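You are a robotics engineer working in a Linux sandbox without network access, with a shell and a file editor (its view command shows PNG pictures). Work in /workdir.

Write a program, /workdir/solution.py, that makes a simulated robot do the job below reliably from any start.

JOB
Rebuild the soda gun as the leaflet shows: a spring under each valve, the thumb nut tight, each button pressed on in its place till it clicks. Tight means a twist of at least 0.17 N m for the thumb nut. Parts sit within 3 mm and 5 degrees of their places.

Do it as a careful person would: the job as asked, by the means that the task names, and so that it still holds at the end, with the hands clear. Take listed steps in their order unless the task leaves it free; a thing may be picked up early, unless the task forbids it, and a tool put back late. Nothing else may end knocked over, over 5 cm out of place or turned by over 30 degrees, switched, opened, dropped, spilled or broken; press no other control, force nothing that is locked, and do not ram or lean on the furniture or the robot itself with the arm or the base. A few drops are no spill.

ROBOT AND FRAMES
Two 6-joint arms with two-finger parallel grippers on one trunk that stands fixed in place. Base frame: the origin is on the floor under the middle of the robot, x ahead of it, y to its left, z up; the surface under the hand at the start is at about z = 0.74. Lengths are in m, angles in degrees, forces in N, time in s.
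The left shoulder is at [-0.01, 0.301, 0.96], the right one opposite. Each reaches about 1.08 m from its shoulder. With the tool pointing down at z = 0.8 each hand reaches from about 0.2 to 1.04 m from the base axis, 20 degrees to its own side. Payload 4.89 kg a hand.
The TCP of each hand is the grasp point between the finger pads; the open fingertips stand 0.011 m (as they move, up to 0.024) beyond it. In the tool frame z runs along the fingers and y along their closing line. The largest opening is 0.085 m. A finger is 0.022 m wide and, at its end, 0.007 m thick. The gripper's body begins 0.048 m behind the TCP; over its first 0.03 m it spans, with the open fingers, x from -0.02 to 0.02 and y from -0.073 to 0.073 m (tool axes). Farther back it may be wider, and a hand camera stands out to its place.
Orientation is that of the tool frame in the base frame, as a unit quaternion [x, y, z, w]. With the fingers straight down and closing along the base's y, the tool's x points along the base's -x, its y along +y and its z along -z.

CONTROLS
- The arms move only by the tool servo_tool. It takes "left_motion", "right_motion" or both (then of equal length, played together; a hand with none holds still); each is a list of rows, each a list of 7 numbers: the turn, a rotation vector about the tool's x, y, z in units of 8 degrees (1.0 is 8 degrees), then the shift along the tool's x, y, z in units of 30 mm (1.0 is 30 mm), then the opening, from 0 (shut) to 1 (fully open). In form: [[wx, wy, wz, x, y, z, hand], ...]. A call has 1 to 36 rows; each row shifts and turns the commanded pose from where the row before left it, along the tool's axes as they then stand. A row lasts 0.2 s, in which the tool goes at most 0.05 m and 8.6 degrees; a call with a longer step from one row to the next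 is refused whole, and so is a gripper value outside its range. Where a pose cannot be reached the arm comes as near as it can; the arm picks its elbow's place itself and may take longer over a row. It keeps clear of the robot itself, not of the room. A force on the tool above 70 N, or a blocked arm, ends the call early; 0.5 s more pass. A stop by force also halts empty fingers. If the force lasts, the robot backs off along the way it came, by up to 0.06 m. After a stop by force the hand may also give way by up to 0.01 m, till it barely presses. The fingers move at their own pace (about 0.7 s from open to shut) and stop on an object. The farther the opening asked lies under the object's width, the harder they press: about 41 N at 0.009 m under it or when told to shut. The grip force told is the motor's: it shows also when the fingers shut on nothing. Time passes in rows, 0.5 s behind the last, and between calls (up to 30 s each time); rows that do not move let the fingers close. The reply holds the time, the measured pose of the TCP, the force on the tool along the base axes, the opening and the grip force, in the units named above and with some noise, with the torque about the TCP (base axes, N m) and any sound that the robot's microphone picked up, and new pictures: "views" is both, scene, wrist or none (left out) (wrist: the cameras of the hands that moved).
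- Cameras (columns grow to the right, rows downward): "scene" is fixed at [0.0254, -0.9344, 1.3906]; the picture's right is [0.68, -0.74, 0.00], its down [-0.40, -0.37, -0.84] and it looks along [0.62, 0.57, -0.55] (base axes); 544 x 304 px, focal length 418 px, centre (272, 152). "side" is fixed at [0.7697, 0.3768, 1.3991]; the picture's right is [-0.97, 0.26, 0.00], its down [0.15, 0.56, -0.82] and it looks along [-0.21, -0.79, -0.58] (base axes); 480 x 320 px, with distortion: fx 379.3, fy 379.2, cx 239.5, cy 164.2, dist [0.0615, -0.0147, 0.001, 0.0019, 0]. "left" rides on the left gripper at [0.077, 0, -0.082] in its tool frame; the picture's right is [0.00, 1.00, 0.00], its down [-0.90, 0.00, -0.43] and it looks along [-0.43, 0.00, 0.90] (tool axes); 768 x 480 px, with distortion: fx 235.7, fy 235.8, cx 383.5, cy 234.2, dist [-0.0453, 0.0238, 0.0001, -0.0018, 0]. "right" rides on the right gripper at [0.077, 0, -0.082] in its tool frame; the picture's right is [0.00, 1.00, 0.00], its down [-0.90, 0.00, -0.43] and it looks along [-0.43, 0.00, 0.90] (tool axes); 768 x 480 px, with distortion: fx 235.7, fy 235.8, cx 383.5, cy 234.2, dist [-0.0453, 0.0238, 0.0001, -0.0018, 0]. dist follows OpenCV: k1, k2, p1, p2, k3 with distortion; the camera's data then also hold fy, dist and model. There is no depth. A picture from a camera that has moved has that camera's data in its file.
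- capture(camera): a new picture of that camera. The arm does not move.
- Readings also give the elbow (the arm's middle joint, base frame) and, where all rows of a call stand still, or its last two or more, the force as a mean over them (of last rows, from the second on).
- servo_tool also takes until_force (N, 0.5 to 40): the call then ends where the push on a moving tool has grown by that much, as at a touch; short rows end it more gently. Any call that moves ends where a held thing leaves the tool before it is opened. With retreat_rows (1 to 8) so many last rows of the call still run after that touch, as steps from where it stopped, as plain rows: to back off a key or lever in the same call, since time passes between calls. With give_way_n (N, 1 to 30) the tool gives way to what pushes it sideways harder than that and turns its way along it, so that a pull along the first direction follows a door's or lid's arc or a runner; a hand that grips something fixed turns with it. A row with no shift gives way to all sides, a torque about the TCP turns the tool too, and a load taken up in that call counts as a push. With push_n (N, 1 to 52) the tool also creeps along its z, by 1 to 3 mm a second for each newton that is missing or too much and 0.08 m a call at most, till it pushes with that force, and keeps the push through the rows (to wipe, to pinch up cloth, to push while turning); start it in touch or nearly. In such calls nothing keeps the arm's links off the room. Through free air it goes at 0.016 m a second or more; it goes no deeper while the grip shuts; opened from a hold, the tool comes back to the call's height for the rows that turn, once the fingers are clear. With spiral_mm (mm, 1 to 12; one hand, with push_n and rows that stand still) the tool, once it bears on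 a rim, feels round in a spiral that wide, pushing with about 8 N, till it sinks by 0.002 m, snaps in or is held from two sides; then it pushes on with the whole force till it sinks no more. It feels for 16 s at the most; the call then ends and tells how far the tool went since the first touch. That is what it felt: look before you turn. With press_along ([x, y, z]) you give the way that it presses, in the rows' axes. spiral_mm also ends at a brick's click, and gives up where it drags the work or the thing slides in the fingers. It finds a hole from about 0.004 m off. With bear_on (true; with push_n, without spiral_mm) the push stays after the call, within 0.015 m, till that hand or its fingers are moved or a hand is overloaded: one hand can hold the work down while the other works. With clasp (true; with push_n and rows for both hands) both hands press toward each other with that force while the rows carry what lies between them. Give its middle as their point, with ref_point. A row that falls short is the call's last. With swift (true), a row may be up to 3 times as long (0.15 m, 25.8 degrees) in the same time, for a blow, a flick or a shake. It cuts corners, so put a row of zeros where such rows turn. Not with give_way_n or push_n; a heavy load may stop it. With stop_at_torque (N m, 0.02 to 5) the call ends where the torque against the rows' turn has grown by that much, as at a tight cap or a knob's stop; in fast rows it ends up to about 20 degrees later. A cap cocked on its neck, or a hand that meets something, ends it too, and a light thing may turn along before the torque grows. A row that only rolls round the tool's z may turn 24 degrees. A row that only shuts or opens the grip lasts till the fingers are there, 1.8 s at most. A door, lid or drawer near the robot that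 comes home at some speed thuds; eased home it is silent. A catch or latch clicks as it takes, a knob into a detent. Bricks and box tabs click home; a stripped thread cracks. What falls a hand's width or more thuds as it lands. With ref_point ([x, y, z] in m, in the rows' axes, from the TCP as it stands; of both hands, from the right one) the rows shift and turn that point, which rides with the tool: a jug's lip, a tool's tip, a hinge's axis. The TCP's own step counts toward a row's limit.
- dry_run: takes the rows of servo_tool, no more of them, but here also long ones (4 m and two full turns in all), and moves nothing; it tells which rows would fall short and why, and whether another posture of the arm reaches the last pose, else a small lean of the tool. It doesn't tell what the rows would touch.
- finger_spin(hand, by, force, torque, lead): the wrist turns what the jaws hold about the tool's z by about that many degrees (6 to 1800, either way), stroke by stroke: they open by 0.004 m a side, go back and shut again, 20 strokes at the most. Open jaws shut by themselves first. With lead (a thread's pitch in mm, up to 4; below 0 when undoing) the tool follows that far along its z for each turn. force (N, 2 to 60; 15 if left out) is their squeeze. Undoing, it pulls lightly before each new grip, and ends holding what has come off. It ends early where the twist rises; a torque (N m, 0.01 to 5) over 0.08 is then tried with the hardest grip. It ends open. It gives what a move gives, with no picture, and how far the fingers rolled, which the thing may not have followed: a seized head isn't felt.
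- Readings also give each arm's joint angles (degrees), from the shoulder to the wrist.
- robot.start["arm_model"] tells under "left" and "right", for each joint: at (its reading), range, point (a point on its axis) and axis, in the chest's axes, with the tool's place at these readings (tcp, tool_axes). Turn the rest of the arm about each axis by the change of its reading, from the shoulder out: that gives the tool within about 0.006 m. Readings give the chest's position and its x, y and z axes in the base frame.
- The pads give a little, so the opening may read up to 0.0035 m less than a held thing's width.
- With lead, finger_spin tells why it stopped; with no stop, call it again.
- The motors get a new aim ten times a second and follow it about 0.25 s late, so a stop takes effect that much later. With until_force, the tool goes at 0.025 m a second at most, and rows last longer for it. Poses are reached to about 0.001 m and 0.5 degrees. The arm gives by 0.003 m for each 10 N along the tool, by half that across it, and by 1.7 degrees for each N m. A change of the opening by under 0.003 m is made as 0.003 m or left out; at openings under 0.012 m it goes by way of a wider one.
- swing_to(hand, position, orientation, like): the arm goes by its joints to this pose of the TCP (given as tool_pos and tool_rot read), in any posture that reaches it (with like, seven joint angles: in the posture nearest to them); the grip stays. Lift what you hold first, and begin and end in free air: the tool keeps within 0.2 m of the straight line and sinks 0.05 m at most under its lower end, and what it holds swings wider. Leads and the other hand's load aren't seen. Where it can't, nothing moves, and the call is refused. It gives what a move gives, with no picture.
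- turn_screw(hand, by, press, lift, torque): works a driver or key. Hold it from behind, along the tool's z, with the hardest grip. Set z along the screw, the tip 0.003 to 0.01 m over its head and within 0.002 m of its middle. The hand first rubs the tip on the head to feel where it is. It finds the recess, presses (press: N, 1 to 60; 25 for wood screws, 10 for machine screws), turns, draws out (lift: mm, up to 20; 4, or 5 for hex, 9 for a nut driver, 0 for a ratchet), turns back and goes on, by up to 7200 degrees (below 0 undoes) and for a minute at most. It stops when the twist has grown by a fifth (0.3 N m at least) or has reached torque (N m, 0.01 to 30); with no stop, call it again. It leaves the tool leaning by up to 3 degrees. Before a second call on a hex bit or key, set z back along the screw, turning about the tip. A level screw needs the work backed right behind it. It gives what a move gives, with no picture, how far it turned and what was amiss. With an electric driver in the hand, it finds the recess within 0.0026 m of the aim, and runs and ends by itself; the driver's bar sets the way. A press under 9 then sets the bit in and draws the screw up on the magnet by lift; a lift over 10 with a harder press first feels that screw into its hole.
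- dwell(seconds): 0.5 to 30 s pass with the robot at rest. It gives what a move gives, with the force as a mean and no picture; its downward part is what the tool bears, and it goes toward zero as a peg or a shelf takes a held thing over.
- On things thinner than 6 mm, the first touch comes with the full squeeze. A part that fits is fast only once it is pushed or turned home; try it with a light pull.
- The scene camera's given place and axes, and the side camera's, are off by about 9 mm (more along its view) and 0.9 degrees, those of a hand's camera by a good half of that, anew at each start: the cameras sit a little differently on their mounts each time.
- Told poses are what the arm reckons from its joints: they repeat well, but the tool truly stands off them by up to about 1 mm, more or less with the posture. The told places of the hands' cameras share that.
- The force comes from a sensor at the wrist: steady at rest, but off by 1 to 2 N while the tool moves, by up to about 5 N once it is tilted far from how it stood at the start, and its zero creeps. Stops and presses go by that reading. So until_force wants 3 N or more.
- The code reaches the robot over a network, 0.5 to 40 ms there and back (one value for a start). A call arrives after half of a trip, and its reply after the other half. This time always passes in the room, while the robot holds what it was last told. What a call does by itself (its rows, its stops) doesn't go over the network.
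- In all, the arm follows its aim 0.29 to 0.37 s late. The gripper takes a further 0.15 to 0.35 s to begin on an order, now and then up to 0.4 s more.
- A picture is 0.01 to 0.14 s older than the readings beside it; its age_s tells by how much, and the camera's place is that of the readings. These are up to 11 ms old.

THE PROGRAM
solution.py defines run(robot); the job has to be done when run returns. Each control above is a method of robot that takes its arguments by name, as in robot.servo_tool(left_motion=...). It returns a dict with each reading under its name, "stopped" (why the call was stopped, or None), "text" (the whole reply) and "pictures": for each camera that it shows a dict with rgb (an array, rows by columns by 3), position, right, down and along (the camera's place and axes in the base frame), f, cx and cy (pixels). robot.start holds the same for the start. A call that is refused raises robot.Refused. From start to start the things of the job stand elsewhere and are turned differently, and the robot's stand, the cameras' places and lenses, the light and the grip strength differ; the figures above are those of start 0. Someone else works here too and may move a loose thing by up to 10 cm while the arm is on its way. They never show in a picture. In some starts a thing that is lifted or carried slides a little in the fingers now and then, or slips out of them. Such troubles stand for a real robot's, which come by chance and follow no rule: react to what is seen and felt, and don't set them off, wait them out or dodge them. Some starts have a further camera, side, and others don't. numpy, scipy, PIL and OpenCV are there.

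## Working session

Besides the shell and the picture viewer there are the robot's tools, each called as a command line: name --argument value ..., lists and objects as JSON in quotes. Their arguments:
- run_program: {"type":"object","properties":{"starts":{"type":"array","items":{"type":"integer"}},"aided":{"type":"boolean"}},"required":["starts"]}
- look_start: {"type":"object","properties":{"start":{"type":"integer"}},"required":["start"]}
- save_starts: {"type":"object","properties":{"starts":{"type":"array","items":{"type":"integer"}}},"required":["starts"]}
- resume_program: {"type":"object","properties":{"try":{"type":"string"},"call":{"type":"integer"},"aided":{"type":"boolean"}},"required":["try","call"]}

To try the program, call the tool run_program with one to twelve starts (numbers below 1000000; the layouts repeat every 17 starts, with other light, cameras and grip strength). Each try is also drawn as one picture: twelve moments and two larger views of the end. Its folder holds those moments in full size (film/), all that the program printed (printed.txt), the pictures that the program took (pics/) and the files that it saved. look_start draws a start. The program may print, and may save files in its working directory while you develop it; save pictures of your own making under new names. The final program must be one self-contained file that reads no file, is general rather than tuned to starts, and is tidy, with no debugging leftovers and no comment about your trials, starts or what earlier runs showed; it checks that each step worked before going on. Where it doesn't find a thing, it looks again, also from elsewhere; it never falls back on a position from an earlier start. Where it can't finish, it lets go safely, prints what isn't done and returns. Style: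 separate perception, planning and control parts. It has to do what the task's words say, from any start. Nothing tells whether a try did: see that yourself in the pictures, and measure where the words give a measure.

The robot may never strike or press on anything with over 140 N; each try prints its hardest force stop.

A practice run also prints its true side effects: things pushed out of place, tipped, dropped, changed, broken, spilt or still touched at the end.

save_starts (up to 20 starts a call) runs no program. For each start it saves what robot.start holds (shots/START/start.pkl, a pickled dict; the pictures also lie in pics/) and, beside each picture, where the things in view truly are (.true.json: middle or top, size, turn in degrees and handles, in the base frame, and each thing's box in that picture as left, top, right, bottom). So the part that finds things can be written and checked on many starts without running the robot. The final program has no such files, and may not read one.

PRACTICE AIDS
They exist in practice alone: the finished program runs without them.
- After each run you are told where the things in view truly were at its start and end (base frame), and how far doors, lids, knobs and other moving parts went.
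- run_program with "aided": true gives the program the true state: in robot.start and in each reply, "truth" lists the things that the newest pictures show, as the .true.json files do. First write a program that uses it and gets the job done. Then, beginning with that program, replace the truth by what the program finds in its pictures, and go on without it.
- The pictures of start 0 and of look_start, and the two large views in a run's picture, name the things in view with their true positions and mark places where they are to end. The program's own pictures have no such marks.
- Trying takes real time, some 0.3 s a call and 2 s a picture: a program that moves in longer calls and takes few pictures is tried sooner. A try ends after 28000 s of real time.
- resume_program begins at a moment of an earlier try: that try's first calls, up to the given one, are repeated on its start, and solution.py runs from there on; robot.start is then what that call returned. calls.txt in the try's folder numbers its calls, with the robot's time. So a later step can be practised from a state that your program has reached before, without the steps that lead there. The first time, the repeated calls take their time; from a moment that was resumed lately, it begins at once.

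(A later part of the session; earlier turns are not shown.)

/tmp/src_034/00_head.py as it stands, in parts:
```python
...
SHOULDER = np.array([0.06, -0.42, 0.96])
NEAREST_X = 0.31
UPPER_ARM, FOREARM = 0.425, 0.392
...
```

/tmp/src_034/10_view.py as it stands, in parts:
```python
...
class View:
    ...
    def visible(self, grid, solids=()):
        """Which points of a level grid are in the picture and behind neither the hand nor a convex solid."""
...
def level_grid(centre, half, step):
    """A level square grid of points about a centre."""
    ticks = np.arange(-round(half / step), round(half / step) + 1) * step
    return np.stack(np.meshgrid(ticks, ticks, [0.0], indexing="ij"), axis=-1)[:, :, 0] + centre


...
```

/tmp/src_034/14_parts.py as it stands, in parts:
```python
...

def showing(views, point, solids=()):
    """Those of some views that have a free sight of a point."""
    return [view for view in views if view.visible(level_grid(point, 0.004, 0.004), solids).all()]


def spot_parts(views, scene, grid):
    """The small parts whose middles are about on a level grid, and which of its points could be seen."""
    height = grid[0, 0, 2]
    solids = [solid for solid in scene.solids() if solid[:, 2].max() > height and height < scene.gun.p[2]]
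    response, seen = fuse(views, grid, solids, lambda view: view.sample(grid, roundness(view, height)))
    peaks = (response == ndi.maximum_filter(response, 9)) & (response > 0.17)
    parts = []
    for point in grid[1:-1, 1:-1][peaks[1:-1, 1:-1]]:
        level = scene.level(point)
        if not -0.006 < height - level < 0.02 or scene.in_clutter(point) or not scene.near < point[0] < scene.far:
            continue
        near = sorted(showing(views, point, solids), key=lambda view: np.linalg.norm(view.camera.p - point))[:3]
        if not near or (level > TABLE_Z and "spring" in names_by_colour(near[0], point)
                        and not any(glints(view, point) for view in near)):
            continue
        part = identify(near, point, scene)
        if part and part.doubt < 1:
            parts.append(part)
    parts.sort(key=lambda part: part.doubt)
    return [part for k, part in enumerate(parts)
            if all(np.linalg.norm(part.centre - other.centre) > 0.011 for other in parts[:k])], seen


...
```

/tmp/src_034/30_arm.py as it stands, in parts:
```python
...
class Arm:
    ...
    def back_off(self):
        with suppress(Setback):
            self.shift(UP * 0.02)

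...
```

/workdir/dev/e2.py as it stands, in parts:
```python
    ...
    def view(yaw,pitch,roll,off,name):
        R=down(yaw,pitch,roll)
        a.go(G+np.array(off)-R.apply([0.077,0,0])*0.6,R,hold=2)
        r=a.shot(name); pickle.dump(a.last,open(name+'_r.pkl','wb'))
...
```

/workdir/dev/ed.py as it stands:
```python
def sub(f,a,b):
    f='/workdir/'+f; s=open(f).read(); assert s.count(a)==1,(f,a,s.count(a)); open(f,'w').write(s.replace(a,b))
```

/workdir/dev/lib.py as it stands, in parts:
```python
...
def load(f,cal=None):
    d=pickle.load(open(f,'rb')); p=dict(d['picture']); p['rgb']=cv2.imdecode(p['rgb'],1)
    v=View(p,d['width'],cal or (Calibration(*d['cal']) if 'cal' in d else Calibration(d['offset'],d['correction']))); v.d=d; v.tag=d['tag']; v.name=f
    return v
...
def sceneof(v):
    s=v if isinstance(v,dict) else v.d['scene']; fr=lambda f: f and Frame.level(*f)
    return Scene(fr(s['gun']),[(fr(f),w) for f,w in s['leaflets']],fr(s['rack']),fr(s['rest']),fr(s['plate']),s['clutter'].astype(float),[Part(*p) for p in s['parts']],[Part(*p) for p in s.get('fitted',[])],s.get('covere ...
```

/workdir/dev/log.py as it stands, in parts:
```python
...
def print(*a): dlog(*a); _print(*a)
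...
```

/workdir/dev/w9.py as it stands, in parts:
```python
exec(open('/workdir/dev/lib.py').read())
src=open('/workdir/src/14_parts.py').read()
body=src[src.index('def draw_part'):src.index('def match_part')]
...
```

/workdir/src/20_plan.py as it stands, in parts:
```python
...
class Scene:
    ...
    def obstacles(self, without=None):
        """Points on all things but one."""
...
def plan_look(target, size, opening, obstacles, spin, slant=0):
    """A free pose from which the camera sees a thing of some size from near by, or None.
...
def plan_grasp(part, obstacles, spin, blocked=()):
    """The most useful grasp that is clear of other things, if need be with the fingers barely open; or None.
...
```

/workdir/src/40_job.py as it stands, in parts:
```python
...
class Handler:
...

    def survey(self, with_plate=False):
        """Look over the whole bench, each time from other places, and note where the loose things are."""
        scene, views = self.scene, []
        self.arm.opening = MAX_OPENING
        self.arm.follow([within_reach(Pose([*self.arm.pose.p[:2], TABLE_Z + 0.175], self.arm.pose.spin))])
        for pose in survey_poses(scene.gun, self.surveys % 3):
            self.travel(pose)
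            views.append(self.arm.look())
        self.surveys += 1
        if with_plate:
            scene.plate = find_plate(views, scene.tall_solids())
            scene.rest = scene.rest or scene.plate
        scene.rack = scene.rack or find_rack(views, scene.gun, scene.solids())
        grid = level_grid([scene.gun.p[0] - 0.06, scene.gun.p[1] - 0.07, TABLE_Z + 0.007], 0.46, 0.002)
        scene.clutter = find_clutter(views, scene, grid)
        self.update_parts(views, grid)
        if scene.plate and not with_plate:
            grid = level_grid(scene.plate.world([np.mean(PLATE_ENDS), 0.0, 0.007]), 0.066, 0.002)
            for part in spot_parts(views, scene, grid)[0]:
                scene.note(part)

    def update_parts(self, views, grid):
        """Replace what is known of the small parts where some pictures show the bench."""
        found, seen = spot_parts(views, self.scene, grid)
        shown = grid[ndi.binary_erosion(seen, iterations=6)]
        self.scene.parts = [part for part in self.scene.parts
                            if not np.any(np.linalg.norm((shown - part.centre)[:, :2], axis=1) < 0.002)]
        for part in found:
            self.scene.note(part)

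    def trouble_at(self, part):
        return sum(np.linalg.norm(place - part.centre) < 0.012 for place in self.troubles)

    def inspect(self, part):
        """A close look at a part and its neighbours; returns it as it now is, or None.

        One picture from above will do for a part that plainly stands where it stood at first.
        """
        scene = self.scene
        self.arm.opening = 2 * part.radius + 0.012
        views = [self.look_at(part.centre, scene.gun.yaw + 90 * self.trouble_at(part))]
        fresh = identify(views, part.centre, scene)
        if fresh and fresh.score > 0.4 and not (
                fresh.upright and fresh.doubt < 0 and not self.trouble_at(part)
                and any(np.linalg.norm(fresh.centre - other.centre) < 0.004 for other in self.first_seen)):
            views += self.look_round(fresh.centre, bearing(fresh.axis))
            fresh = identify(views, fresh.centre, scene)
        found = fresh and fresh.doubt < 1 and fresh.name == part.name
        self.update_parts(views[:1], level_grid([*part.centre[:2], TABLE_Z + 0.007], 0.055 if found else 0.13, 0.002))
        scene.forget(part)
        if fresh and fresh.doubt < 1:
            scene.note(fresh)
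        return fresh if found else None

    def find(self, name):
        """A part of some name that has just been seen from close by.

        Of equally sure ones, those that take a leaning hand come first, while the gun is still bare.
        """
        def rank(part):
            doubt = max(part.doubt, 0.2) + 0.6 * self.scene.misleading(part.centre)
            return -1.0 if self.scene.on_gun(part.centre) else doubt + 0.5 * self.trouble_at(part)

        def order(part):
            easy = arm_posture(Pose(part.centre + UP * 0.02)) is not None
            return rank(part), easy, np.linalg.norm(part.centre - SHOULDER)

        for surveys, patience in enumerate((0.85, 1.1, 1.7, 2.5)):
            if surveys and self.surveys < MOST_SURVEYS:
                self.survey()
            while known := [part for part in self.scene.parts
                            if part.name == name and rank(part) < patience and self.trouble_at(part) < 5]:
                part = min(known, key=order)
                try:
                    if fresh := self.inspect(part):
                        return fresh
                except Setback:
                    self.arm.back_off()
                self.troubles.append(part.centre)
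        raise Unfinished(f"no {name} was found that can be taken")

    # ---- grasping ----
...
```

```bash
cd /workdir; cat dev/w15.py; echo ------; cat dev/w16.py; echo -----; cat dev/lib.py; echo ----; cat dev/z2.py; echo; echo -----; cat dev/w11.py; ls runs | tail -30
```

```text
exec(open('/workdir/dev/lib.py').read())
from multiprocessing import Pool
def job(run):
    fs=sorted(glob.glob(f'/workdir/runs/{run}/v[0-9]*.pkl')); D=[pickle.load(open(f,'rb')) for f in fs]
    last=max(k for k,d in enumerate(D) if d['tag'].startswith('inspect')); D=D[last+1:]; fs=fs[last+1:]
    T=[]
    for d in D:
        for t in d['truth'] or []:
            if tname(t) in('spring','spool','nut','white','yellow') and not any(o['name']==t['name'] and np.linalg.norm(np.array(o['centre'])-t['centre'])<0.004 for o in T): T.append(t)
    scenes=[]
    for d in D:
        key=[tuple(p[1]) for p in d['scene']['parts']]
        if not scenes or scenes[-1][0]!=key: scenes.append((key,sceneof(d['scene'])))
    scenes=[s for _,s in scenes][1:]; sc=scenes[-1]; out=[]
    gv=[load(f) for f,d in zip(fs,D) if d['tag']=='look_for']
    for t in T:
        P=np.array(t['centre']); name=tname(t); hits=[]
        for s in scenes:
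            c=[p for p in s.parts if np.linalg.norm(p.centre-P)<0.011]
            hits.append(c[0] if c else None)
        if P[2]>0.81:
            p=spot_on_gun(gv,sc,name); hits=[p if p and np.linalg.norm(p.centre-P)<0.011 else None]
        good=[p for p in hits if p and p.name==name]
        g=None
        if good:
            p=min(good,key=lambda p:p.doubt); g=plan_grasp(p,replace(sc,parts=[replace(p,score=1)]).obstacles(),sc.gun.yaw) if False else None
            s2=replace(sc,parts=[q for q in sc.parts if np.linalg.norm(q.centre-P)>0.012]+[p])
            ob=s2.obstacles(without=p)
            others=np.array([q.centre for q in s2.parts if q is not p and q.doubt<0.8])
            s3=replace(s2,parts=[p]); s3.clutter=np.array([c for c in sc.clutter if c[2]>0.78 or np.linalg.norm((others-c)[:,:2],axis=1).min()>0.016])
            g=plan_grasp(p,s3.obstacles(without=p),sc.gun.yaw)
        flag='OK' if g and good and min(p.doubt for p in good)<0.8 else 'WEAK' if g else 'NOGRASP' if good else 'UNSEEN'
        out.append('%s %s %s %s loc%s tilt%d %s'%(flag,run[-4:],name,P,sc.gun.local(P).round(3),t['tilt'],[p and '%s%s %.2f'%(p.name[:3],'L' if p.lying else '',p.score) for p in hits]))
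    return out
runs=sorted(r for r in os.listdir('/workdir/runs') if r.startswith('035'))
with Pool(2) as P: R=sum(P.map(job,runs,1),[])
open('/tmp/w15.out','w').write('\n'.join(R))
print(len(R)); print('\n'.join(r for r in R if not r.startswith('OK')))
------
exec(open('/workdir/dev/lib.py').read())
C=[('1020',[0.838,-0.198,0.746]),('1022',[0.74,-0.083,0.746]),('1022',[0.713,-0.346,0.754]),('1024',[0.874,-0.188,0.746]),('1024',[0.286,-0.127,0.747]),('1025',[0.772,-0.186,0.833]),('1025',[0.851,-0.348,0.746]),('1028',[0.907,-0.417,0.748])]
ims=[]
for s,P in C:
    P=np.array(P); run='035_start'+s
    vs=views(run,'survey')[9:]+views(run,'look_for'); sc=sceneof(vs[-1])
    solids=sc.solids() if P[2]<0.8 else []
    sh=sorted(showing(vs,P,solids),key=lambda v:np.linalg.norm(v.camera.p-P))
    al=sorted(showing(vs,P,[]),key=lambda v:np.linalg.norm(v.camera.p-P))
    use=(sh+[v for v in al if v not in sh])[:6]
    r=identify(sh[:3],P,sc) if sh else None
    print(s,P,'showing',len(sh),[(v.name[-7:-4],round(np.linalg.norm(v.camera.p-P),2)) for v in sh[:5]],r and (r.name,r.centre,r.lying,round(r.score,2)),'leaf',[f.local(P).round(3) for f,w in sc.leaflets], 'clut',sc.in_clutter(P))
    row=[cv2.resize(crop(v,P,36,1),(160,160),interpolation=cv2.INTER_CUBIC) for v in use]
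    ims+=row+[np.zeros((160,160,3),np.uint8)]*(6-len(row))
tile(ims,6,'/tmp/a.png')
-----
import glob,os,sys,pickle,json
exec(''.join(open(f).read() for f in sorted(glob.glob('/workdir/src/[0-9]*.py'))))
np.set_printoptions(precision=4,suppress=True,linewidth=200)
def startview(s,side='right'):
    d=pickle.load(open(f'/workdir/shots/{s}/start.pkl','rb'))
    return View(d['pictures'][side],0.085,Calibration())
def truth(s):
    th={}
    for f in glob.glob(f'/workdir/shots/{s%17}/pics/*.true.json'):
        for t in json.load(open(f))['things']: th[(t['name'],tuple(t['centre']))]=t
    return [th[k] for k in sorted(th)]
def disp(im,g=0.7): return (255*(np.clip(im,0,255)/255.)**g).astype(np.uint8)[...,::-1].copy()
def tile(ims,cols,f):
    h=max(i.shape[0] for i in ims); w=max(i.shape[1] for i in ims)
    ims=[cv2.copyMakeBorder(i if i.ndim==3 else cv2.cvtColor(i,cv2.COLOR_GRAY2BGR),0,h-i.shape[0]+2,0,w-i.shape[1]+2,0) for i in ims]
    while len(ims)%cols: ims.append(ims[0]*0)
    cv2.imwrite(f,np.vstack([np.hstack(ims[i:i+cols]) for i in range(0,len(ims),cols)]))
def load(f,cal=None):
    d=pickle.load(open(f,'rb')); p=dict(d['picture']); p['rgb']=cv2.imdecode(p['rgb'],1)
    v=View(p,d['width'],cal or (Calibration(*d['cal']) if 'cal' in d else Calibration(d['offset'],d['correction']))); v.d=d; v.tag=d['tag']; v.name=f
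    return v
def views(run,tag='',**k):
    out=[]
    for f in sorted(glob.glob(f'/workdir/runs/{run}/v[0-9]*.pkl')):
        if pickle.load(open(f,'rb'))['tag'].startswith(tag): out.append(load(f,**k))
    return out
def crop(v,p,half=50,scale=3,g=0.7):
    u=np.round(v.project(np.array(p,float))).astype(int); im=cv2.copyMakeBorder(disp(v.rgb,g),400,400,400,400,0)
    u=np.clip(u,-300,[1060,780])+400
    return cv2.resize(im[u[1]-half:u[1]+half,u[0]-half:u[0]+half][::-1,::-1],None,fx=scale,fy=scale,interpolation=cv2.INTER_CUBIC)
RUNS=sorted(r for r in os.listdir('/workdir/runs') if r.startswith(('013','014')))
def calviews(run,tag):
    off,c,gp,gy=pickle.load(open(f'/workdir/runs/{run}/cal2.pkl','rb'))
    cal=Calibration(off,c); gun=Frame.level(gp,gy)
    cal.white=white_balance(views(run,'cal',cal=cal)[:1],gun)
    return views(run,tag,cal=cal),gun
def runtruth(run):
    out=[]
    for f in sorted(glob.glob(f'/workdir/runs/{run}/v[0-9]*.pkl')):
        for t in pickle.load(open(f,'rb')).get('truth') or []:
            if not any(o['name']==t['name'] and np.linalg.norm(np.array(o['centre'])-t['centre'])<0.006 for o in out): out.append(t)
    return out
def runscene(run):
    lf,rk,pl=pickle.load(open(f'/workdir/runs/{run}/scene.pkl','rb'))
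    return [(Frame.level(p,y),w) for p,y,w in lf],Frame.level(*rk),Frame.level(*pl)
NAME={'valve spring':'spring','valve spool':'spool','thumb nut':'nut'}
def tname(t): return NAME.get(t['name'],t['name'].split()[0])
def sceneof(v):
    s=v if isinstance(v,dict) else v.d['scene']; fr=lambda f: f and Frame.level(*f)
    return Scene(fr(s['gun']),[(fr(f),w) for f,w in s['leaflets']],fr(s['rack']),fr(s['rest']),fr(s['plate']),s['clutter'].astype(float),[Part(*p) for p in s['parts']],[Part(*p) for p in s.get('fitted',[])],s.get('covered',False))
----
import sys,os
from multiprocessing import Pool
src=open('/workdir/dev/lib.py').read()
def job(a):
    run,which=a; G={}
    exec(src.replace('/workdir/src/',which) ,G)
    np=G['np']; fs=sorted(G['glob'].glob(f'/workdir/runs/{run}/v[0-9]*.pkl'))
    tags=[G['pickle'].load(open(f,'rb'))['tag'] for f in fs]
    groups=[]; cur=[]
    for k,(f,t) in enumerate(zip(fs,tags)):
        if t=='survey': cur.append(f)
        if cur and (t!='survey' or k==len(fs)-1): groups.append((cur,f)); cur=[]
    out=[]
    for cur,nxt in groups[:3]:
        vs=[G['load'](f) for f in cur]; sc=G['sceneof'](G['load'](nxt)); sc.parts=[]
        grid=G['level_grid']([sc.gun.p[0]-0.06,sc.gun.p[1]-0.07,0.747],0.46,0.002)
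        sc.clutter=G['find_clutter'](vs,sc,grid)
        parts,seen=G['spot_parts'](vs,sc,grid)
        near=int((np.abs(sc.gun.local(sc.clutter)[:,1])<0.12).sum())
        out.append((cur[0][-8:-4],len(sc.clutter),near,[(p.name,sc.gun.local(p.centre),p.lying,p.score,p.doubt,sc.misleading(p.centre)) for p in parts]))
    return out
runs=sorted(r for r in os.listdir('/workdir/runs') if r.startswith(sys.argv[1]))
import numpy as np
np.set_printoptions(precision=3,suppress=True)
with Pool(2) as P: R=P.map(job,[(r,w) for r in runs for w in('/tmp/src_033/','/workdir/src/')],1)
for k,r in enumerate(runs):
    for o,n in zip(R[2*k],R[2*k+1]):
        print(r,o[0],'clutter',o[1],n[1],'near',o[2],n[2],'parts',len(o[3]),len(n[3]))
        for sign,a,b in(('-',o[3],n[3]),('+',n[3],o[3])):
            for p in a:
                if not any(q[0]==p[0] and np.linalg.norm(q[1]-p[1])<0.004 for q in b): print('    ',sign,p[0],p[1],'lying' if p[2] else '','%.2f doubt %.2f'%p[3:5],'misl' if p[5] else '')

-----
import sys,os
from multiprocessing import Pool
src=open('/workdir/dev/lib.py').read()
def job(run):
    Gs=[]
    for w in('/tmp/src_033/','/workdir/src/'):
        G={}; exec(src.replace('/workdir/src/',w),G); Gs.append(G)
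    np=G['np']; fs=sorted(G['glob'].glob(f'/workdir/runs/{run}/v[0-9]*.pkl'))
    tags=[G['pickle'].load(open(f,'rb'))['tag'] for f in fs]; groups=[]
    for f,t in zip(fs,tags):
        if not t.startswith('inspect'): continue
        if groups and groups[-1][0]==t and len(groups[-1][1])<5: groups[-1][1].append(f)
        else: groups.append((t,[f]))
    out=[]
    for t,g in groups:
        P=np.array(list(map(float,t.split()[2:]))); r=[]
        for G in Gs:
            vs=[G['load'](f) for f in g]; p=G['identify'](vs,P,G['sceneof'](vs[0]))
            r.append(p and (p.name,p.centre,p.axis,p.score,p.doubt))
        out.append((run,g[0][-8:-4],len(g),t.split()[1],*r))
    return out
runs=sorted(r for r in os.listdir('/workdir/runs') if r.startswith(tuple(sys.argv[1:])))
import numpy as np
np.set_printoptions(precision=4,suppress=True)
with Pool(2) as P: R=sum(P.map(job,runs,1),[])
D=[]
for run,n,k,name,a,b in R:
    if not a and not b: continue
    if not a or not b or a[0]!=b[0] or abs(a[2]@b[2])<0.98 or (a[4]<1)!=(b[4]<1) or np.linalg.norm(a[1]-b[1])>0.0005 or (a[0]!='spring' and a[2]@b[2]<0): print(run,n,k,name,a,b)
    elif a[0] not in('spring','spool','nut'): D.append([*(b[1]-a[1])[:2]*1e3,b[3]-a[3]])
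print(len(R),np.mean(D,0),np.std(D,0))
033_start1025
033_start1026
033_start1027
033_start1028
033_start1030
033_start1032
033_start1033
033_start1035
034_start6800
034_start6801
034_start6802
034_start6803
034_start6804
034_start6805
034_start6807
034_start6808
034_start6809
034_start6811
034_start6813
034_start6815
035_start1020
035_start1021
035_start1022
035_start1024
035_start1025
035_start1026
035_start1028
035_start1029
035_start1033
035_start1035
```

```bash
cd /workdir; cp -r src /tmp/src_035; cat /tmp/w15.out | grep -v '^OK'; cat > dev/w17.py <<'EOF'
exec(open('/workdir/dev/lib.py').read())
for run in sorted(r for r in os.listdir('/workdir/runs') if r.startswith(('035','034'))):
    fs=sorted(glob.glob(f'/workdir/runs/{run}/v[0-9]*.pkl'))
    d=pickle.load(open(fs[-1],'rb')); sc=sceneof(d['scene'])
    T=[]
    for f in fs[:20]:
        for t in pickle.load(open(f,'rb')).get('truth') or []:
            if 'leaf' in t['name'] and not any(np.linalg.norm(np.array(o['centre'])-t['centre'])<0.01 for o in T): T.append(t)
    print(run, 'gun',sc.gun.p,[(f.p,round(f.yaw,1),round(w,4)) for f,w in sc.leaflets])
    for t in T: print('    ',t)
EOF
python3 dev/w17.py | cut -c1-330
```

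```text
UNSEEN 1020 spool [ 0.838 -0.198  0.746] loc[-0.071  0.148 -0.079] tilt90 [None, None, None]
UNSEEN 1021 spool [ 0.697 -0.286  0.76 ] loc[ 0.067  0.007 -0.065] tilt0 [None, None, 'oraL 0.75']
UNSEEN 1022 spool [ 0.74  -0.083  0.746] loc[-0.086 -0.    -0.079] tilt90 [None, None, None]
UNSEEN 1022 spring [ 0.713 -0.346  0.754] loc[ 0.177 -0.027 -0.071] tilt0 [None, None, None]
UNSEEN 1024 spring [ 0.874 -0.188  0.746] loc[ 0.018  0.133 -0.079] tilt90 [None, None, None]
NOGRASP 1024 white [ 0.767 -0.262  0.754] loc[ 0.092  0.027 -0.071] tilt87 ['whiL 0.61', 'whiL 0.74', 'whiL 0.74']
UNSEEN 1024 yellow [ 0.286 -0.127  0.747] loc[-0.042 -0.455 -0.078] tilt180 [None, None, None]
UNSEEN 1025 spool [ 0.772 -0.186  0.833] loc[-0.034 -0.018  0.008] tilt70 [None]
UNSEEN 1025 spring [ 0.851 -0.348  0.746] loc[ 0.128  0.061 -0.079] tilt90 [None, None, None]
NOGRASP 1025 spool [ 0.802 -0.286  0.752] loc[ 0.066  0.012 -0.073] tilt90 [None, 'spoL 0.63', 'spoL 0.63']
NOGRASP 1028 spring [1.076 0.048 0.746] loc[-0.216  0.287 -0.079] tilt90 ['sprL 0.62', 'sprL 0.58', 'sprL 0.58']
UNSEEN 1028 white [ 0.907 -0.417  0.748] loc[ 0.249  0.116 -0.077] tilt87 ['spr 0.68', 'spr 0.68', 'spr 0.68']
034_start6800 gun [ 0.69   -0.2684  0.825 ] [(array([ 0.8124, -0.4141,  0.74  ]), -4.5, np.float64(0.4262)), (array([0.852 , 0.2806, 0.74  ]), 0.0, np.float64(0.442))]
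034_start6801 gun [ 0.6902 -0.219   0.825 ] [(array([ 0.7822, -0.2534,  0.74  ]), 0.0, np.float64(0.4167)), (array([0.9074, 0.3971, 0.74  ]), -11.0, np.float64(0.5813))]
034_start6802 gun [ 0.7403 -0.1689  0.825 ] [(array([ 0.8653, -0.3437,  0.74  ]), -1.0, np.float64(0.4212)), (array([0.9043, 0.3821, 0.74  ]), 0.0, np.float64(0.446))]
034_start6803 gun [ 0.6899 -0.2691  0.825 ] [(array([ 0.8185, -0.3152,  0.74  ]), 2.0, np.float64(0.4221)), (array([0.8516, 0.2778, 0.74  ]), 0.5, np.float64(0.4378))]
034_start6804 gun [ 0.7398 -0.1689  0.825 ] [(array([ 0.8808, -0.2307,  0.74  ]), 0.0, np.float64(0.4235)), (array([0.9018, 0.3768, 0.74  ]), 0.0, np.float64(0.4413))]
034_start6805 gun [ 0.7902 -0.2188  0.825 ] [(array([ 0.9132, -0.3038,  0.74  ]), 0.0, np.float64(0.422)), (array([0.9542, 0.3262, 0.74  ]), 0.0, np.float64(0.44))]
034_start6807 gun [ 0.84   -0.2187  0.825 ] [(array([ 0.9754, -0.2784,  0.74  ]), 0.5, np.float64(0.4247)), (array([1.002, 0.325, 0.74 ]), 0.0, np.float64(0.4368))]
034_start6808 gun [ 0.7902 -0.1688  0.825 ] [(array([ 0.9192, -0.2613,  0.74  ]), 0.0, np.float64(0.425)), (array([0.9552, 0.3702, 0.74  ]), 0.0, np.float64(0.428))]
034_start6809 gun [ 0.7394 -0.3193  0.825 ] [(array([ 0.8724, -0.3484,  0.74  ]), -2.0, np.float64(0.4197)), (array([0.9027, 0.2263, 0.74  ]), -0.5, np.float64(0.4408))]
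034_start6811 gun [ 0.7401 -0.1689  0.825 ] [(array([ 0.8714, -0.2186,  0.74  ]), 2.0, np.float64(0.4222)), (array([0.9021, 0.3798, 0.74  ]), 0.0, np.float64(0.4414))]
034_start6813 gun [ 0.8904 -0.3186  0.825 ] [(array([ 1.0094, -0.303 ,  0.74  ]), 0.0, np.float64(0.4192)), (array([1.0514, 0.2258, 0.74  ]), 0.0, np.float64(0.4267))]
034_start6815 gun [ 0.7399 -0.1681  0.825 ] [(array([ 0.8652, -0.2409,  0.74  ]), -2.0, np.float64(0.4224)), (array([0.9058, 0.3032, 0.74  ]), -0.5, np.float64(0.2923))]
035_start1020 gun [ 0.6898 -0.2692  0.825 ] [(array([ 0.8113, -0.4154,  0.74  ]), -4.0, np.float64(0.4259)), (array([0.8508, 0.2788, 0.74  ]), 0.0, np.float64(0.446))]
035_start1021 gun [ 0.6904 -0.2186  0.825 ] [(array([ 0.7824, -0.2511,  0.74  ]), 0.0, np.float64(0.419)), (array([0.8544, 0.3339, 0.74  ]), 0.0, np.float64(0.443))]
035_start1022 gun [ 0.74   -0.1687  0.825 ] [(array([ 0.8627, -0.342 ,  0.74  ]), -0.5, np.float64(0.4248)), (array([0.902 , 0.3823, 0.74  ]), 0.0, np.float64(0.446))]
035_start1024 gun [ 0.7406 -0.1697  0.825 ] [(array([ 0.882 , -0.2294,  0.74  ]), -0.5, np.float64(0.4245)), (array([0.9046, 0.3798, 0.74  ]), 0.0, np.float64(0.449))]
035_start1025 gun [ 0.79   -0.2199  0.825 ] [(array([ 0.912 , -0.3052,  0.74  ]), 0.0, np.float64(0.4215)), (array([0.949 , 0.3236, 0.74  ]), 0.0, np.float64(0.437))]
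035_start1026 gun [ 0.84   -0.2183  0.825 ] [(array([ 0.96 , -0.311,  0.74 ]), 0.0, np.float64(0.4245)), (array([1.001, 0.327, 0.74 ]), 0.0, np.float64(0.4345))]
035_start1028 gun [ 0.7898 -0.1686  0.825 ] [(array([ 0.9188, -0.2611,  0.74  ]), 0.0, np.float64(0.425)), (array([0.9489, 0.3793, 0.74  ]), 0.5, np.float64(0.4399))]
035_start1029 gun [ 0.7407 -0.3189  0.825 ] [(array([ 0.8779, -0.3483,  0.74  ]), -2.5, np.float64(0.4249)), (array([0.9077, 0.2284, 0.74  ]), 0.0, np.float64(0.4385))]
035_start1033 gun [ 0.8903 -0.3186  0.825 ] [(array([ 1.0103, -0.3039,  0.74  ]), 0.0, np.float64(0.4235)), (array([1.0523, 0.2237, 0.74  ]), 0.0, np.float64(0.4333))]
035_start1035 gun [ 0.7398 -0.1684  0.825 ] [(array([ 0.8648, -0.2423,  0.74  ]), -2.0, np.float64(0.4193)), (array([0.9013, 0.3797, 0.74  ]), 0.5, np.float64(0.4403))]
```

```bash
cd /workdir; cat dev/ed.py; cat > /tmp/e.py <<'EOF'
import sys; sys.path.insert(0,'/workdir/dev')
from ed import sub
sub('src/14_parts.py','''def showing(views, point, solids=()):
    """Those of some views that have a free sight of a point."""
    return [view for view in views if view.visible(level_grid(point, 0.004, 0.004), solids).all()]
''','''def showing(views, point, solids=()):
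    """Those of some views that have a free sight of a point, with some room round it if any have."""
    for room in (0.004, 0.0005):
        if free := [view for view in views if view.visible(level_grid(point, room, room), solids).all()]:
            break
    return free
''')
sub('src/00_head.py','NEAREST_X = 0.31','NEAREST_X = 0.26')
EOF
python3 /tmp/e.py; cat > dev/w18.py <<'EOF'
exec(open('/workdir/dev/lib.py').read())
from multiprocessing import Pool
C=[('1020',[0.838,-0.198,0.746]),('1022',[0.74,-0.083,0.746]),('1022',[0.713,-0.346,0.754]),('1024',[0.874,-0.188,0.746]),('1024',[0.286,-0.127,0.747]),('1025',[0.851,-0.348,0.746]),('1028',[0.907,-0.417,0.748])]
def job(a):
    s,P=a; P=np.array(P); run='035_start'+s; out=[]
    fs=sorted(glob.glob(f'/workdir/runs/{run}/v[0-9]*.pkl')); tags=[pickle.load(open(f,'rb'))['tag'] for f in fs]
    last=max(k for k,t in enumerate(tags) if t.startswith('inspect'))
    vs=[load(f) for f,t in list(zip(fs,tags))[last+1:] if t=='survey']; sc=sceneof(load(fs[-1]))
    groups=[]
    for v in vs:
        key=[tuple(p[1]) for p in v.d['scene']['parts']]
        if not groups or groups[-1][0]!=key: groups.append((key,[]))
        groups[-1][1].append(v)
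    for _,g in groups:
        parts,seen=spot_parts(g,sc,level_grid([*P[:2],0.747],0.04,0.002))
        for p in parts:
            if np.linalg.norm(p.centre-P)<0.015:
                s3=replace(sc,parts=[p]); gr=plan_grasp(p,s3.obstacles(without=p),sc.gun.yaw)
                lk=plan_look(p.centre,0.02,0.024,s3.obstacles(),sc.gun.yaw)
                out.append((len(g),p.name,p.centre,p.lying,round(p.score,2),gr and (gr.pose.spin,gr.pose.pitch,gr.rough),lk and (lk.spin,lk.pitch)))
    return s,P,out
with Pool(2) as Q:
    for s,P,out in Q.map(job,C,1):
        print(s,P)
        for o in out: print('    ',o)
EOF
time python3 dev/w18.py
```

```text
def sub(f,a,b):
    f='/workdir/'+f; s=open(f).read(); assert s.count(a)==1,(f,a,s.count(a)); open(f,'w').write(s.replace(a,b))
1020 [ 0.838 -0.198  0.746]
     (15, 'spool', array([ 0.84  , -0.1972,  0.746 ]), np.True_, 0.7, (-80.0, -15.0, True), (-119.94427594318535, -20.0))
     (15, 'spool', array([ 0.838, -0.198,  0.746]), np.True_, 0.67, (-70.0, -15.0, True), (-119.94427594318535, -20.0))
     (9, 'spool', array([ 0.8469, -0.1974,  0.746 ]), np.True_, 0.67, (-90.0, -15.0, True), (-119.94427594318535, -20.0))
     (9, 'spool', array([ 0.8259, -0.2063,  0.746 ]), np.True_, 0.54, (-40.0, 0.0, True), (60.055724056814654, 0.0))
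1022 [ 0.74  -0.083  0.746]
1022 [ 0.713 -0.346  0.754]
1024 [ 0.874 -0.188  0.746]
     (15, 'spring', array([ 0.8772, -0.1787,  0.746 ]), np.True_, 0.54, None, (-90.08673602193733, 0.0))
     (9, 'spring', array([ 0.8748, -0.1884,  0.746 ]), np.True_, 0.58, (0.0, 0.0, True), (-90.08673602193733, 0.0))
1024 [ 0.286 -0.127  0.747]
     (15, 'yellow', array([ 0.2885, -0.1267,  0.747 ]), np.False_, 0.86, (-90.0, -40.0, False), (-90.08673602193733, 0.0))
     (15, 'yellow', array([ 0.2869, -0.1278,  0.747 ]), np.False_, 0.89, (-90.0, -40.0, False), (-90.08673602193733, 0.0))
     (9, 'yellow', array([ 0.2875, -0.1271,  0.747 ]), np.False_, 0.83, (-90.0, -40.0, False), (-90.08673602193733, 0.0))
1025 [ 0.851 -0.348  0.746]
     (15, 'red', array([ 0.8629, -0.3563,  0.747 ]), np.False_, 0.88, (-10.0, 0.0, False), (-89.95932674230328, 0.0))
     (9, 'red', array([ 0.8622, -0.3572,  0.747 ]), np.False_, 0.85, (-10.0, 0.0, False), (-89.95932674230328, 0.0))
1028 [ 0.907 -0.417  0.748]
     (15, 'spring', array([ 0.9061, -0.4153,  0.748 ]), np.False_, 0.68, (0.0, -10.0, False), (-119.79232264754027, 0.0))
     (15, 'spring', array([ 0.908 , -0.4123,  0.746 ]), np.True_, 0.65, (0.0, 0.0, True), (-89.79232264754027, 0.0))
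     (9, 'spring', array([ 0.9088, -0.4134,  0.746 ]), np.True_, 0.64, (0.0, 0.0, True), (-89.79232264754027, 0.0))
real	1m5.839s
user	1m41.097s
sys	0m2.430s
```

```bash
cd /workdir; cat > /tmp/e.py <<'EOF'
import sys; sys.path.insert(0,'/workdir/dev')
from ed import sub
f='src/40_job.py'
sub(f,'''    def inspect(self, part):
''','''    def undisturbed(self, part):
        return any(np.linalg.norm(part.centre - other.centre) < 0.004 for other in self.first_seen)

    def inspect(self, part):
''')
sub(f,'''                fresh.upright and fresh.doubt < 0 and not self.trouble_at(part)
                and any(np.linalg.norm(fresh.centre - other.centre) < 0.004 for other in self.first_seen)):
''','''                fresh.upright and fresh.doubt < 0 and not self.trouble_at(part) and self.undisturbed(fresh)):
''')
sub(f,'''        Of equally sure ones, those that take a leaning hand come first, while the gun is still bare.
        """
''','''        Of equally sure ones, those that take a leaning hand come first, while the gun is still bare.
        The last to be looked at are stray parts that were taken for something else from afar.
        """
''')
sub(f,'''        for surveys, patience in enumerate((0.85, 1.1, 1.7, 2.5)):
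''','''        def confirmed(part):
            try:
                return self.inspect(replace(part, name=name))
            except Setback:
                return self.arm.back_off()

        for surveys, patience in enumerate((0.85, 1.1, 1.7, 2.5)):
''')
sub(f,'''                try:
                    if fresh := self.inspect(part):
                        return fresh
                except Setback:
                    self.arm.back_off()
                self.troubles.append(part.centre)
''','''                if fresh := confirmed(part):
                    return fresh
                self.troubles.append(part.centre)
        for part in sorted(self.scene.parts, key=rank):
            if part.name != name and rank(part) < 0.85 and not self.undisturbed(part) and (fresh := confirmed(part)):
                return fresh
''')
EOF
python3 /tmp/e.py; sed -i 's#/tmp/src_033/#/tmp/src_035/#' dev/z2.py dev/w11.py; time python3 dev/z2.py 034 2>&1 | cut -c1-150
```

```text
034_start6800 0024 clutter 1603 1603 near 1134 1134 parts 26 29
     + spring [-0.137 -0.025 -0.079] lying 0.71 doubt -0.82 misl
     + spring [-0.134  0.08  -0.079] lying 0.59 doubt -0.08 misl
     + spool [ 0.202  0.014 -0.066]  0.61 doubt 0.11 misl
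034_start6800 0328 clutter 965 965 near 220 220 parts 9 12
     + white [ 0.185  0.016 -0.073]  0.54 doubt 0.60 misl
     + nut [-0.169  0.066 -0.07 ] lying 0.58 doubt 0.89 misl
     + nut [-0.156  0.067 -0.07 ] lying 0.58 doubt 0.90 misl
034_start6801 0024 clutter 1463 1463 near 1074 1074 parts 26 30
     + spring [-0.136 -0.055 -0.079] lying 0.71 doubt -0.83 misl
     + spring [-0.129  0.055 -0.079] lying 0.61 doubt -0.22 misl
     + white [ 0.099 -0.001 -0.072] lying 0.66 doubt 0.01 misl
     + white [-0.338  0.173 -0.078]  0.53 doubt 0.63 
034_start6802 0024 clutter 1638 1638 near 1105 1105 parts 25 27
     + spring [-0.09  -0.065 -0.079] lying 0.58 doubt 0.01 misl
     + white [ 0.014 -0.009 -0.072] lying 0.63 doubt 0.14 misl
034_start6802 0205 clutter 1185 1185 near 460 460 parts 13 17
     + white [-0.138  0.036 -0.077] lying 0.50 doubt 0.78 misl
     + spring [-0.083 -0.055 -0.079] lying 0.45 doubt 0.78 misl
     + white [ 0.377  0.132 -0.077] lying 0.49 doubt 0.85 
     + white [ 0.048 -0.024 -0.072] lying 0.47 doubt 0.96 misl
034_start6803 0024 clutter 1713 1713 near 1143 1143 parts 25 30
     + spring [-0.093 -0.047 -0.079] lying 0.56 doubt 0.11 misl
     + spool [-0.096 -0.049 -0.061] lying 0.60 doubt 0.20 misl
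     + spool [ 0.201  0.016 -0.066]  0.59 doubt 0.22 misl
     + white [-0.156  0.046 -0.077] lying 0.53 doubt 0.64 misl
     + white [-0.09   0.052 -0.078]  0.52 doubt 0.68 misl
034_start6804 0024 clutter 1590 1590 near 1091 1091 parts 25 28
     + spring [-0.144 -0.025 -0.079] lying 0.73 doubt -0.92 misl
     + white [ 0.015 -0.009 -0.072] lying 0.60 doubt 0.28 misl
     + white [-0.128  0.082 -0.077] lying 0.59 doubt 0.37 misl
034_start6804 0094 clutter 1426 1426 near 685 685 parts 19 23
     + spring [-0.132 -0.011 -0.079] lying 0.52 doubt 0.38 misl
     + white [ 0.032  0.033 -0.073]  0.52 doubt 0.72 misl
     + white [-0.135  0.082 -0.077] lying 0.50 doubt 0.79 misl
     + white [-0.375 -0.202 -0.078]  0.49 doubt 0.87 
034_start6804 0289 clutter 2108 2108 near 1128 1128 parts 13 17
     + spring [-0.398  0.17  -0.077]  0.49 doubt 0.55 
     + white [ 0.04  -0.024 -0.072] lying 0.50 doubt 0.78 misl
     + white [-0.02   0.016 -0.072] lying 0.49 doubt 0.83 misl
     + nut [-0.15   0.067 -0.07 ] lying 0.58 doubt 0.92 misl
034_start6805 0024 clutter 1350 1350 near 1031 1031 parts 24 29
     + spring [-0.081  0.091 -0.079] lying 0.65 doubt -0.43 misl
     + white [ 0.015 -0.01  -0.072] lying 0.67 doubt -0.05 misl
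     + spring [-0.342  0.16  -0.079] lying 0.54 doubt 0.27 
     + white [ 0.098 -0.004 -0.072] lying 0.60 doubt 0.31 misl
     + white [-0.142  0.094 -0.077] lying 0.47 doubt 0.96 misl
034_start6807 0024 clutter 1451 1451 near 1090 1090 parts 26 29
     + white [ 0.005 -0.01  -0.072] lying 0.65 doubt 0.06 misl
     + spring [-0.12   0.061 -0.079] lying 0.57 doubt 0.07 misl
     + white [ 0.097 -0.002 -0.072] lying 0.58 doubt 0.38 misl
034_start6807 0116 clutter 1068 1068 near 430 430 parts 18 20
     + white [-0.168  0.081 -0.077] lying 0.55 doubt 0.56 misl
     + white [-0.127  0.062 -0.077] lying 0.54 doubt 0.58 misl
034_start6808 0024 clutter 1602 1602 near 1134 1134 parts 25 30
     + spring [-0.127 -0.058 -0.079] lying 0.73 doubt -0.94 misl
     + spring [-0.134  0.03  -0.079] lying 0.62 doubt -0.22 misl
     + spring [-0.139  0.046 -0.079] lying 0.56 doubt 0.11 misl
     + spring [-0.338  0.163 -0.077]  0.53 doubt 0.34 
     + white [ 0.297  0.138 -0.077] lying 0.53 doubt 0.65 
034_start6809 0024 clutter 1681 1681 near 1076 1076 parts 24 29
     + spring [-0.137 -0.059 -0.079] lying 0.73 doubt -0.95 misl
     + white [ 0.006 -0.009 -0.072] lying 0.61 doubt 0.23 misl
     + spring [-0.138 -0.039 -0.079] lying 0.52 doubt 0.38 misl
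     + white [ 0.233  0.136 -0.077] lying 0.53 doubt 0.66 
     + yellow [ 0.201  0.014 -0.073]  0.63 doubt 0.83 misl
034_start6809 0107 clutter 1309 1309 near 558 558 parts 16 20
     + spring [-0.219  0.029 -0.079] lying 0.54 doubt 0.27 misl
     + spring [-0.174  0.044 -0.077]  0.48 doubt 0.60 misl
     + white [-0.135 -0.051 -0.077] lying 0.51 doubt 0.74 misl
     + white [ 0.234  0.137 -0.077] lying 0.49 doubt 0.86 
034_start6809 0373 clutter 1798 1798 near 944 944 parts 8 11
     + nut [-0.153 -0.034 -0.07 ] lying 0.64 doubt 0.61 misl
     + white [ 0.247  0.14  -0.078]  0.53 doubt 0.66 
     + white [ 0.04  -0.027 -0.072] lying 0.50 doubt 0.79 misl
034_start6811 0025 clutter 1355 1355 near 1003 1003 parts 27 30
     + spring [-0.182 -0.033 -0.079] lying 0.55 doubt 0.20 misl
     + white [ 0.254  0.15  -0.077] lying 0.53 doubt 0.63 
     + white [-0.146  0.069 -0.077] lying 0.53 doubt 0.64 misl
034_start6813 0025 clutter 1518 1518 near 1091 1091 parts 26 31
     + spool [-0.344  0.169 -0.079] lying 0.62 doubt -0.03 
     + white [ 0.006 -0.009 -0.072] lying 0.64 doubt 0.11 misl
     + white [-0.11   0.05  -0.077] lying 0.54 doubt 0.58 misl
     + white [ 0.105 -0.    -0.072] lying 0.52 doubt 0.68 misl
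     + white [ 0.186  0.129 -0.077] lying 0.51 doubt 0.77 
034_start6815 0024 clutter 1549 1549 near 1095 1095 parts 26 31
     + spring [-0.135 -0.085 -0.079] lying 0.72 doubt -0.91 misl
     + spring [-0.169 -0.081 -0.079] lying 0.72 doubt -0.84 misl
     + white [-0.011 -0.011 -0.072] lying 0.62 doubt 0.20 misl
     + white [ 0.278  0.126 -0.077] lying 0.59 doubt 0.36 
     + white [-0.124  0.023 -0.077] lying 0.56 doubt 0.48 misl
034_start6815 0175 clutter 1076 1076 near 382 382 parts 19 23
     + blue [-0.368 -0.118 -0.078]  0.68 doubt 0.49 
     + spring [-0.118 -0.073 -0.079] lying 0.50 doubt 0.53 misl
     + white [-0.117  0.019 -0.077] lying 0.54 doubt 0.62 misl
     + spring [-0.153  0.037 -0.077]  0.46 doubt 0.76 misl
real	9m27.095s
user	17m34.960s
sys	0m4.035s
```

```bash
cd /workdir; cat > /tmp/e.py <<'EOF'
import sys; sys.path.insert(0,'/workdir/dev')
from ed import sub
f='src/14_parts.py'
sub(f,'''def showing(views, point, solids=()):
    """Those of some views that have a free sight of a point, with some room round it if any have."""
    for room in (0.004, 0.0005):
        if free := [view for view in views if view.visible(level_grid(point, room, room), solids).all()]:
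            break
    return free
''','''def showing(views, point, solids=(), keen=False):
    """Those of some views that have a free sight of a point and, unless the search is keen, of some room round it."""
    for room in (0.004, 0.0005) if keen else (0.004,):
        if free := [view for view in views if view.visible(level_grid(point, room, room), solids).all()]:
            break
    return free
''')
sub(f,'''def spot_parts(views, scene, grid):
''','''def spot_parts(views, scene, grid, keen=False):
''')
sub(f,'''        near = sorted(showing(views, point, solids), key=lambda view: np.linalg.norm(view.camera.p - point))[:3]
''','''        near = sorted(showing(views, point, solids, keen), key=lambda view: np.linalg.norm(view.camera.p - point))[:3]
''')
f='src/40_job.py'
sub(f,'''    def survey(self, with_plate=False):
        """Look over the whole bench, each time from other places, and note where the loose things are."""
''','''    def survey(self, with_plate=False, keen=False):
        """Look over the whole bench, each time from other places, and note where the loose things are.

        A keen survey also looks right up to the edges of other things, and so is fooled more often.
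        """
''')
sub(f,'''        self.update_parts(views, grid)
        if scene.plate''','''        self.update_parts(views, grid, keen)
        if scene.plate''')
sub(f,'''    def update_parts(self, views, grid):
''','''    def update_parts(self, views, grid, keen=False):
''')
sub(f,'''spot_parts(views, self.scene, grid)
        shown''','''spot_parts(views, self.scene, grid, keen)
        shown''')
sub(f,'''                self.survey()
''','''                self.survey(keen=surveys > 1)
''')
EOF
python3 /tmp/e.py; cat dev/log.py; diff -r /tmp/src_035 src; awk 'length>120{print FILENAME": "FNR}' src/*.py
```

```text
# ---- dev logging ----
import pickle as _pk, time as _tm, sys as _sys, traceback as _tb
np.set_printoptions(precision=4,suppress=True,linewidth=220)
_logf=open('log.txt','a'); _print=print
def dlog(*a): _print(*a,file=_logf,flush=True)
def print(*a): dlog(*a); _print(*a)
LIMIT=[2200,7]
class _Spy:
    def __init__(s,robot):
        s.r=robot; s.start=robot.start; s.Refused=robot.Refused; s.n=0; s.last=robot.start; s.tag=''; s.truth=None
    def __getattr__(s,name):
        f=getattr(s.r,name)
        def call(**kw):
            if s.last['clock']>LIMIT[0] or _A and _A[0].hands.surveys>LIMIT[1]: raise RuntimeError('dev limit')
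            rep=f(**kw); s.n+=1; s.truth=rep.get('truth')
            if 'right_tool_pos' in rep:
                s.last=rep
                o={k:v for k,v in kw.items() if 'motion' not in k and k not in('like','orientation','hand','position')}
                dlog('  #%d %s%s %s t%.1f p%s F%s w%.4f f%.0f'%(s.n,name[:5],len(kw.get('right_motion',[])) or '',o or '',rep['clock'],rep['right_tool_pos'],rep['right_wrist_force'],rep['right_width'],rep['right_finger_force']),
                  {k:v for k,v in rep.items() if v is not None and k not in('text','pictures','clock','truth','chest position','chest axes') and not k.startswith(('left','right','stopped in'))} or '')
                first=rep['text'].split('\n')[0]
                if not first.startswith('clock') and not rep['stopped']: dlog('     TEXT',first[:400])
            return rep
        return call
_look=Arm.look
def _logged(self,*a,**k):
    v=_look(self,*a,**k); r=self.robot
    f=_sys._getframe(1); tag=f.f_code.co_name
    while tag in('look_at','look_and_centre','look_round','<listcomp>','look_at_gun','g'): f=f.f_back; tag=f.f_code.co_name
    if tag=='inspect': p=f.f_locals['part']; tag+=' %s %.4f %.4f %.4f'%(p.name,*p.centre)
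    dlog('  #%d look %s'%(r.n,tag))
    pic=dict(v.picture); pic['rgb']=cv2.imencode('.png',np.asarray(pic['rgb'],np.uint8))[1]
    _pk.dump(dict(picture=pic,width=v.opening,cal=(self.calibration.offset,self.calibration.mount,self.calibration.white,self.calibration.place),tag=tag,truth=r.truth,reading={k:x for k,x in r.last.items() if k not in('pictures','text')},pose=(self.pose.p,self.pose.spin,self.pose.pitch),scene=_dump_scene()),open('v%04d.pkl'%r.n,'wb'))
    return v
Arm.look=_logged
_A=[]
def _dump_scene():
    s=_A and _A[0].hands.scene
    if not s: return None
    fr=lambda f: f and (f.p,f.yaw)
    return dict(gun=fr(s.gun),leaflets=[(fr(f),w) for f,w in s.leaflets],rack=fr(s.rack),rest=fr(s.rest),plate=fr(s.plate),clutter=s.clutter.astype(np.float32),parts=[(p.name,p.centre,p.axis,p.score) for p in s.parts],fitted=[(p.name,p.centre,p.axis,p.score) for p in s.fitted],covered=s.covered)
def _show(x):
    if isinstance(x,Part): return '%s%s%s %.2f'%(x.name,x.centre,'' if x.upright else ' axis%s'%x.axis.round(2),x.score)
    if isinstance(x,Grasp): return 'Grasp(%s w%.3f turn%.0f)'%(_show(x.pose),x.width,x.turn)
    if isinstance(x,Pose): return '%s s%.0f p%.0f'%(x.p,x.spin,x.pitch)
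    if isinstance(x,Frame): return '%s y%.1f'%(x.p,x.yaw)
    if isinstance(x,(tuple,list)): return '('+', '.join(_show(y) for y in x[:8])+')'
    if isinstance(x,float): return '%.4f'%x
    if isinstance(x,np.ndarray) and x.size>8 or isinstance(x,(View,Scene,Handler,Assembler,Arm)): return '.'
    return str(x)
def _trace(owner,name,args=True):
    f=globals()[name] if owner is None else getattr(owner,name)
    def g(*a,**k):
        t=_tm.process_time()
        try: r=f(*a,**k)
        except Exception as e:
            dlog('EXC',name,type(e).__name__,e); raise
        dlog('>',name,_show(a) if args else '','->',_show(r),'%.1fs'%(_tm.process_time()-t)); return r
    if owner is None: globals()[name]=g
    else: setattr(owner,name,g)
for _n in('inspect','pick','fetch_plate','put_away','make_room','survey'): _trace(Handler,_n)
for _n in ['fit','enter','touch','press_button','check_bores','search_gun','check_button']: _trace(Assembler,_n,_n in('fit','search_gun'))
for _n in('spot_on_gun','bore_signs','plan_grasp','plan_plate_grasp','find_plate','refit_plate','calibrate','find_rack','find_leaflets'): _trace(None,_n,False)
_init=Assembler.__init__
def _init2(self,robot): _init(self,robot); _A.append(self)
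Assembler.__init__=_init2
_run=run
def run(robot):
    spy=_Spy(robot); t=_tm.time()
    try: _run(spy)
    except Exception: print(_tb.format_exc()[-900:])
    dlog('END calls %d clock %.0f real %.0f cpu %.0f'%(spy.n,spy.last['clock'],_tm.time()-t,_tm.process_time()))
diff -r /tmp/src_035/00_head.py src/00_head.py
89c89
< NEAREST_X = 0.31
---
> NEAREST_X = 0.26
diff -r /tmp/src_035/14_parts.py src/14_parts.py
217,219c217,222
< def showing(views, point, solids=()):
<     """Those of some views that have a free sight of a point."""
<     return [view for view in views if view.visible(level_grid(point, 0.004, 0.004), solids).all()]
---
> def showing(views, point, solids=(), keen=False):
>     """Those of some views that have a free sight of a point and, unless the search is keen, of some room round it."""
>     for room in (0.004, 0.0005) if keen else (0.004,):
>         if free := [view for view in views if view.visible(level_grid(point, room, room), solids).all()]:
>             break
>     return free
222c225
< def spot_parts(views, scene, grid):
---
> def spot_parts(views, scene, grid, keen=False):
233c236
<         near = sorted(showing(views, point, solids), key=lambda view: np.linalg.norm(view.camera.p - point))[:3]
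---
>         near = sorted(showing(views, point, solids, keen), key=lambda view: np.linalg.norm(view.camera.p - point))[:3]
diff -r /tmp/src_035/40_job.py src/40_job.py
87,88c87,91
<     def survey(self, with_plate=False):
<         """Look over the whole bench, each time from other places, and note where the loose things are."""
---
>     def survey(self, with_plate=False, keen=False):
>         """Look over the whole bench, each time from other places, and note where the loose things are.
> 
>         A keen survey also looks right up to the edges of other things, and so is fooled more often.
>         """
102c105
<         self.update_parts(views, grid)
---
>         self.update_parts(views, grid, keen)
108c111
<     def update_parts(self, views, grid):
---
>     def update_parts(self, views, grid, keen=False):
110c113
<         found, seen = spot_parts(views, self.scene, grid)
---
>         found, seen = spot_parts(views, self.scene, grid, keen)
119a123,125
>     def undisturbed(self, part):
>         return any(np.linalg.norm(part.centre - other.centre) < 0.004 for other in self.first_seen)
> 
130,131c136
<                 fresh.upright and fresh.doubt < 0 and not self.trouble_at(part)
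<                 and any(np.linalg.norm(fresh.centre - other.centre) < 0.004 for other in self.first_seen)):
---
>                 fresh.upright and fresh.doubt < 0 and not self.trouble_at(part) and self.undisturbed(fresh)):
144a150
>         The last to be looked at are stray parts that were taken for something else from afar.
153a160,165
>         def confirmed(part):
>             try:
>                 return self.inspect(replace(part, name=name))
>             except Setback:
>                 return self.arm.back_off()
> 
156c168
<                 self.survey()
---
>                 self.survey(keen=surveys > 1)
160,164c172,173
<                 try:
<                     if fresh := self.inspect(part):
<                         return fresh
<                 except Setback:
<                     self.arm.back_off()
---
>                 if fresh := confirmed(part):
>                     return fresh
165a175,177
>         for part in sorted(self.scene.parts, key=rank):
>             if part.name != name and rank(part) < 0.85 and not self.undisturbed(part) and (fresh := confirmed(part)):
>                 return fresh
```

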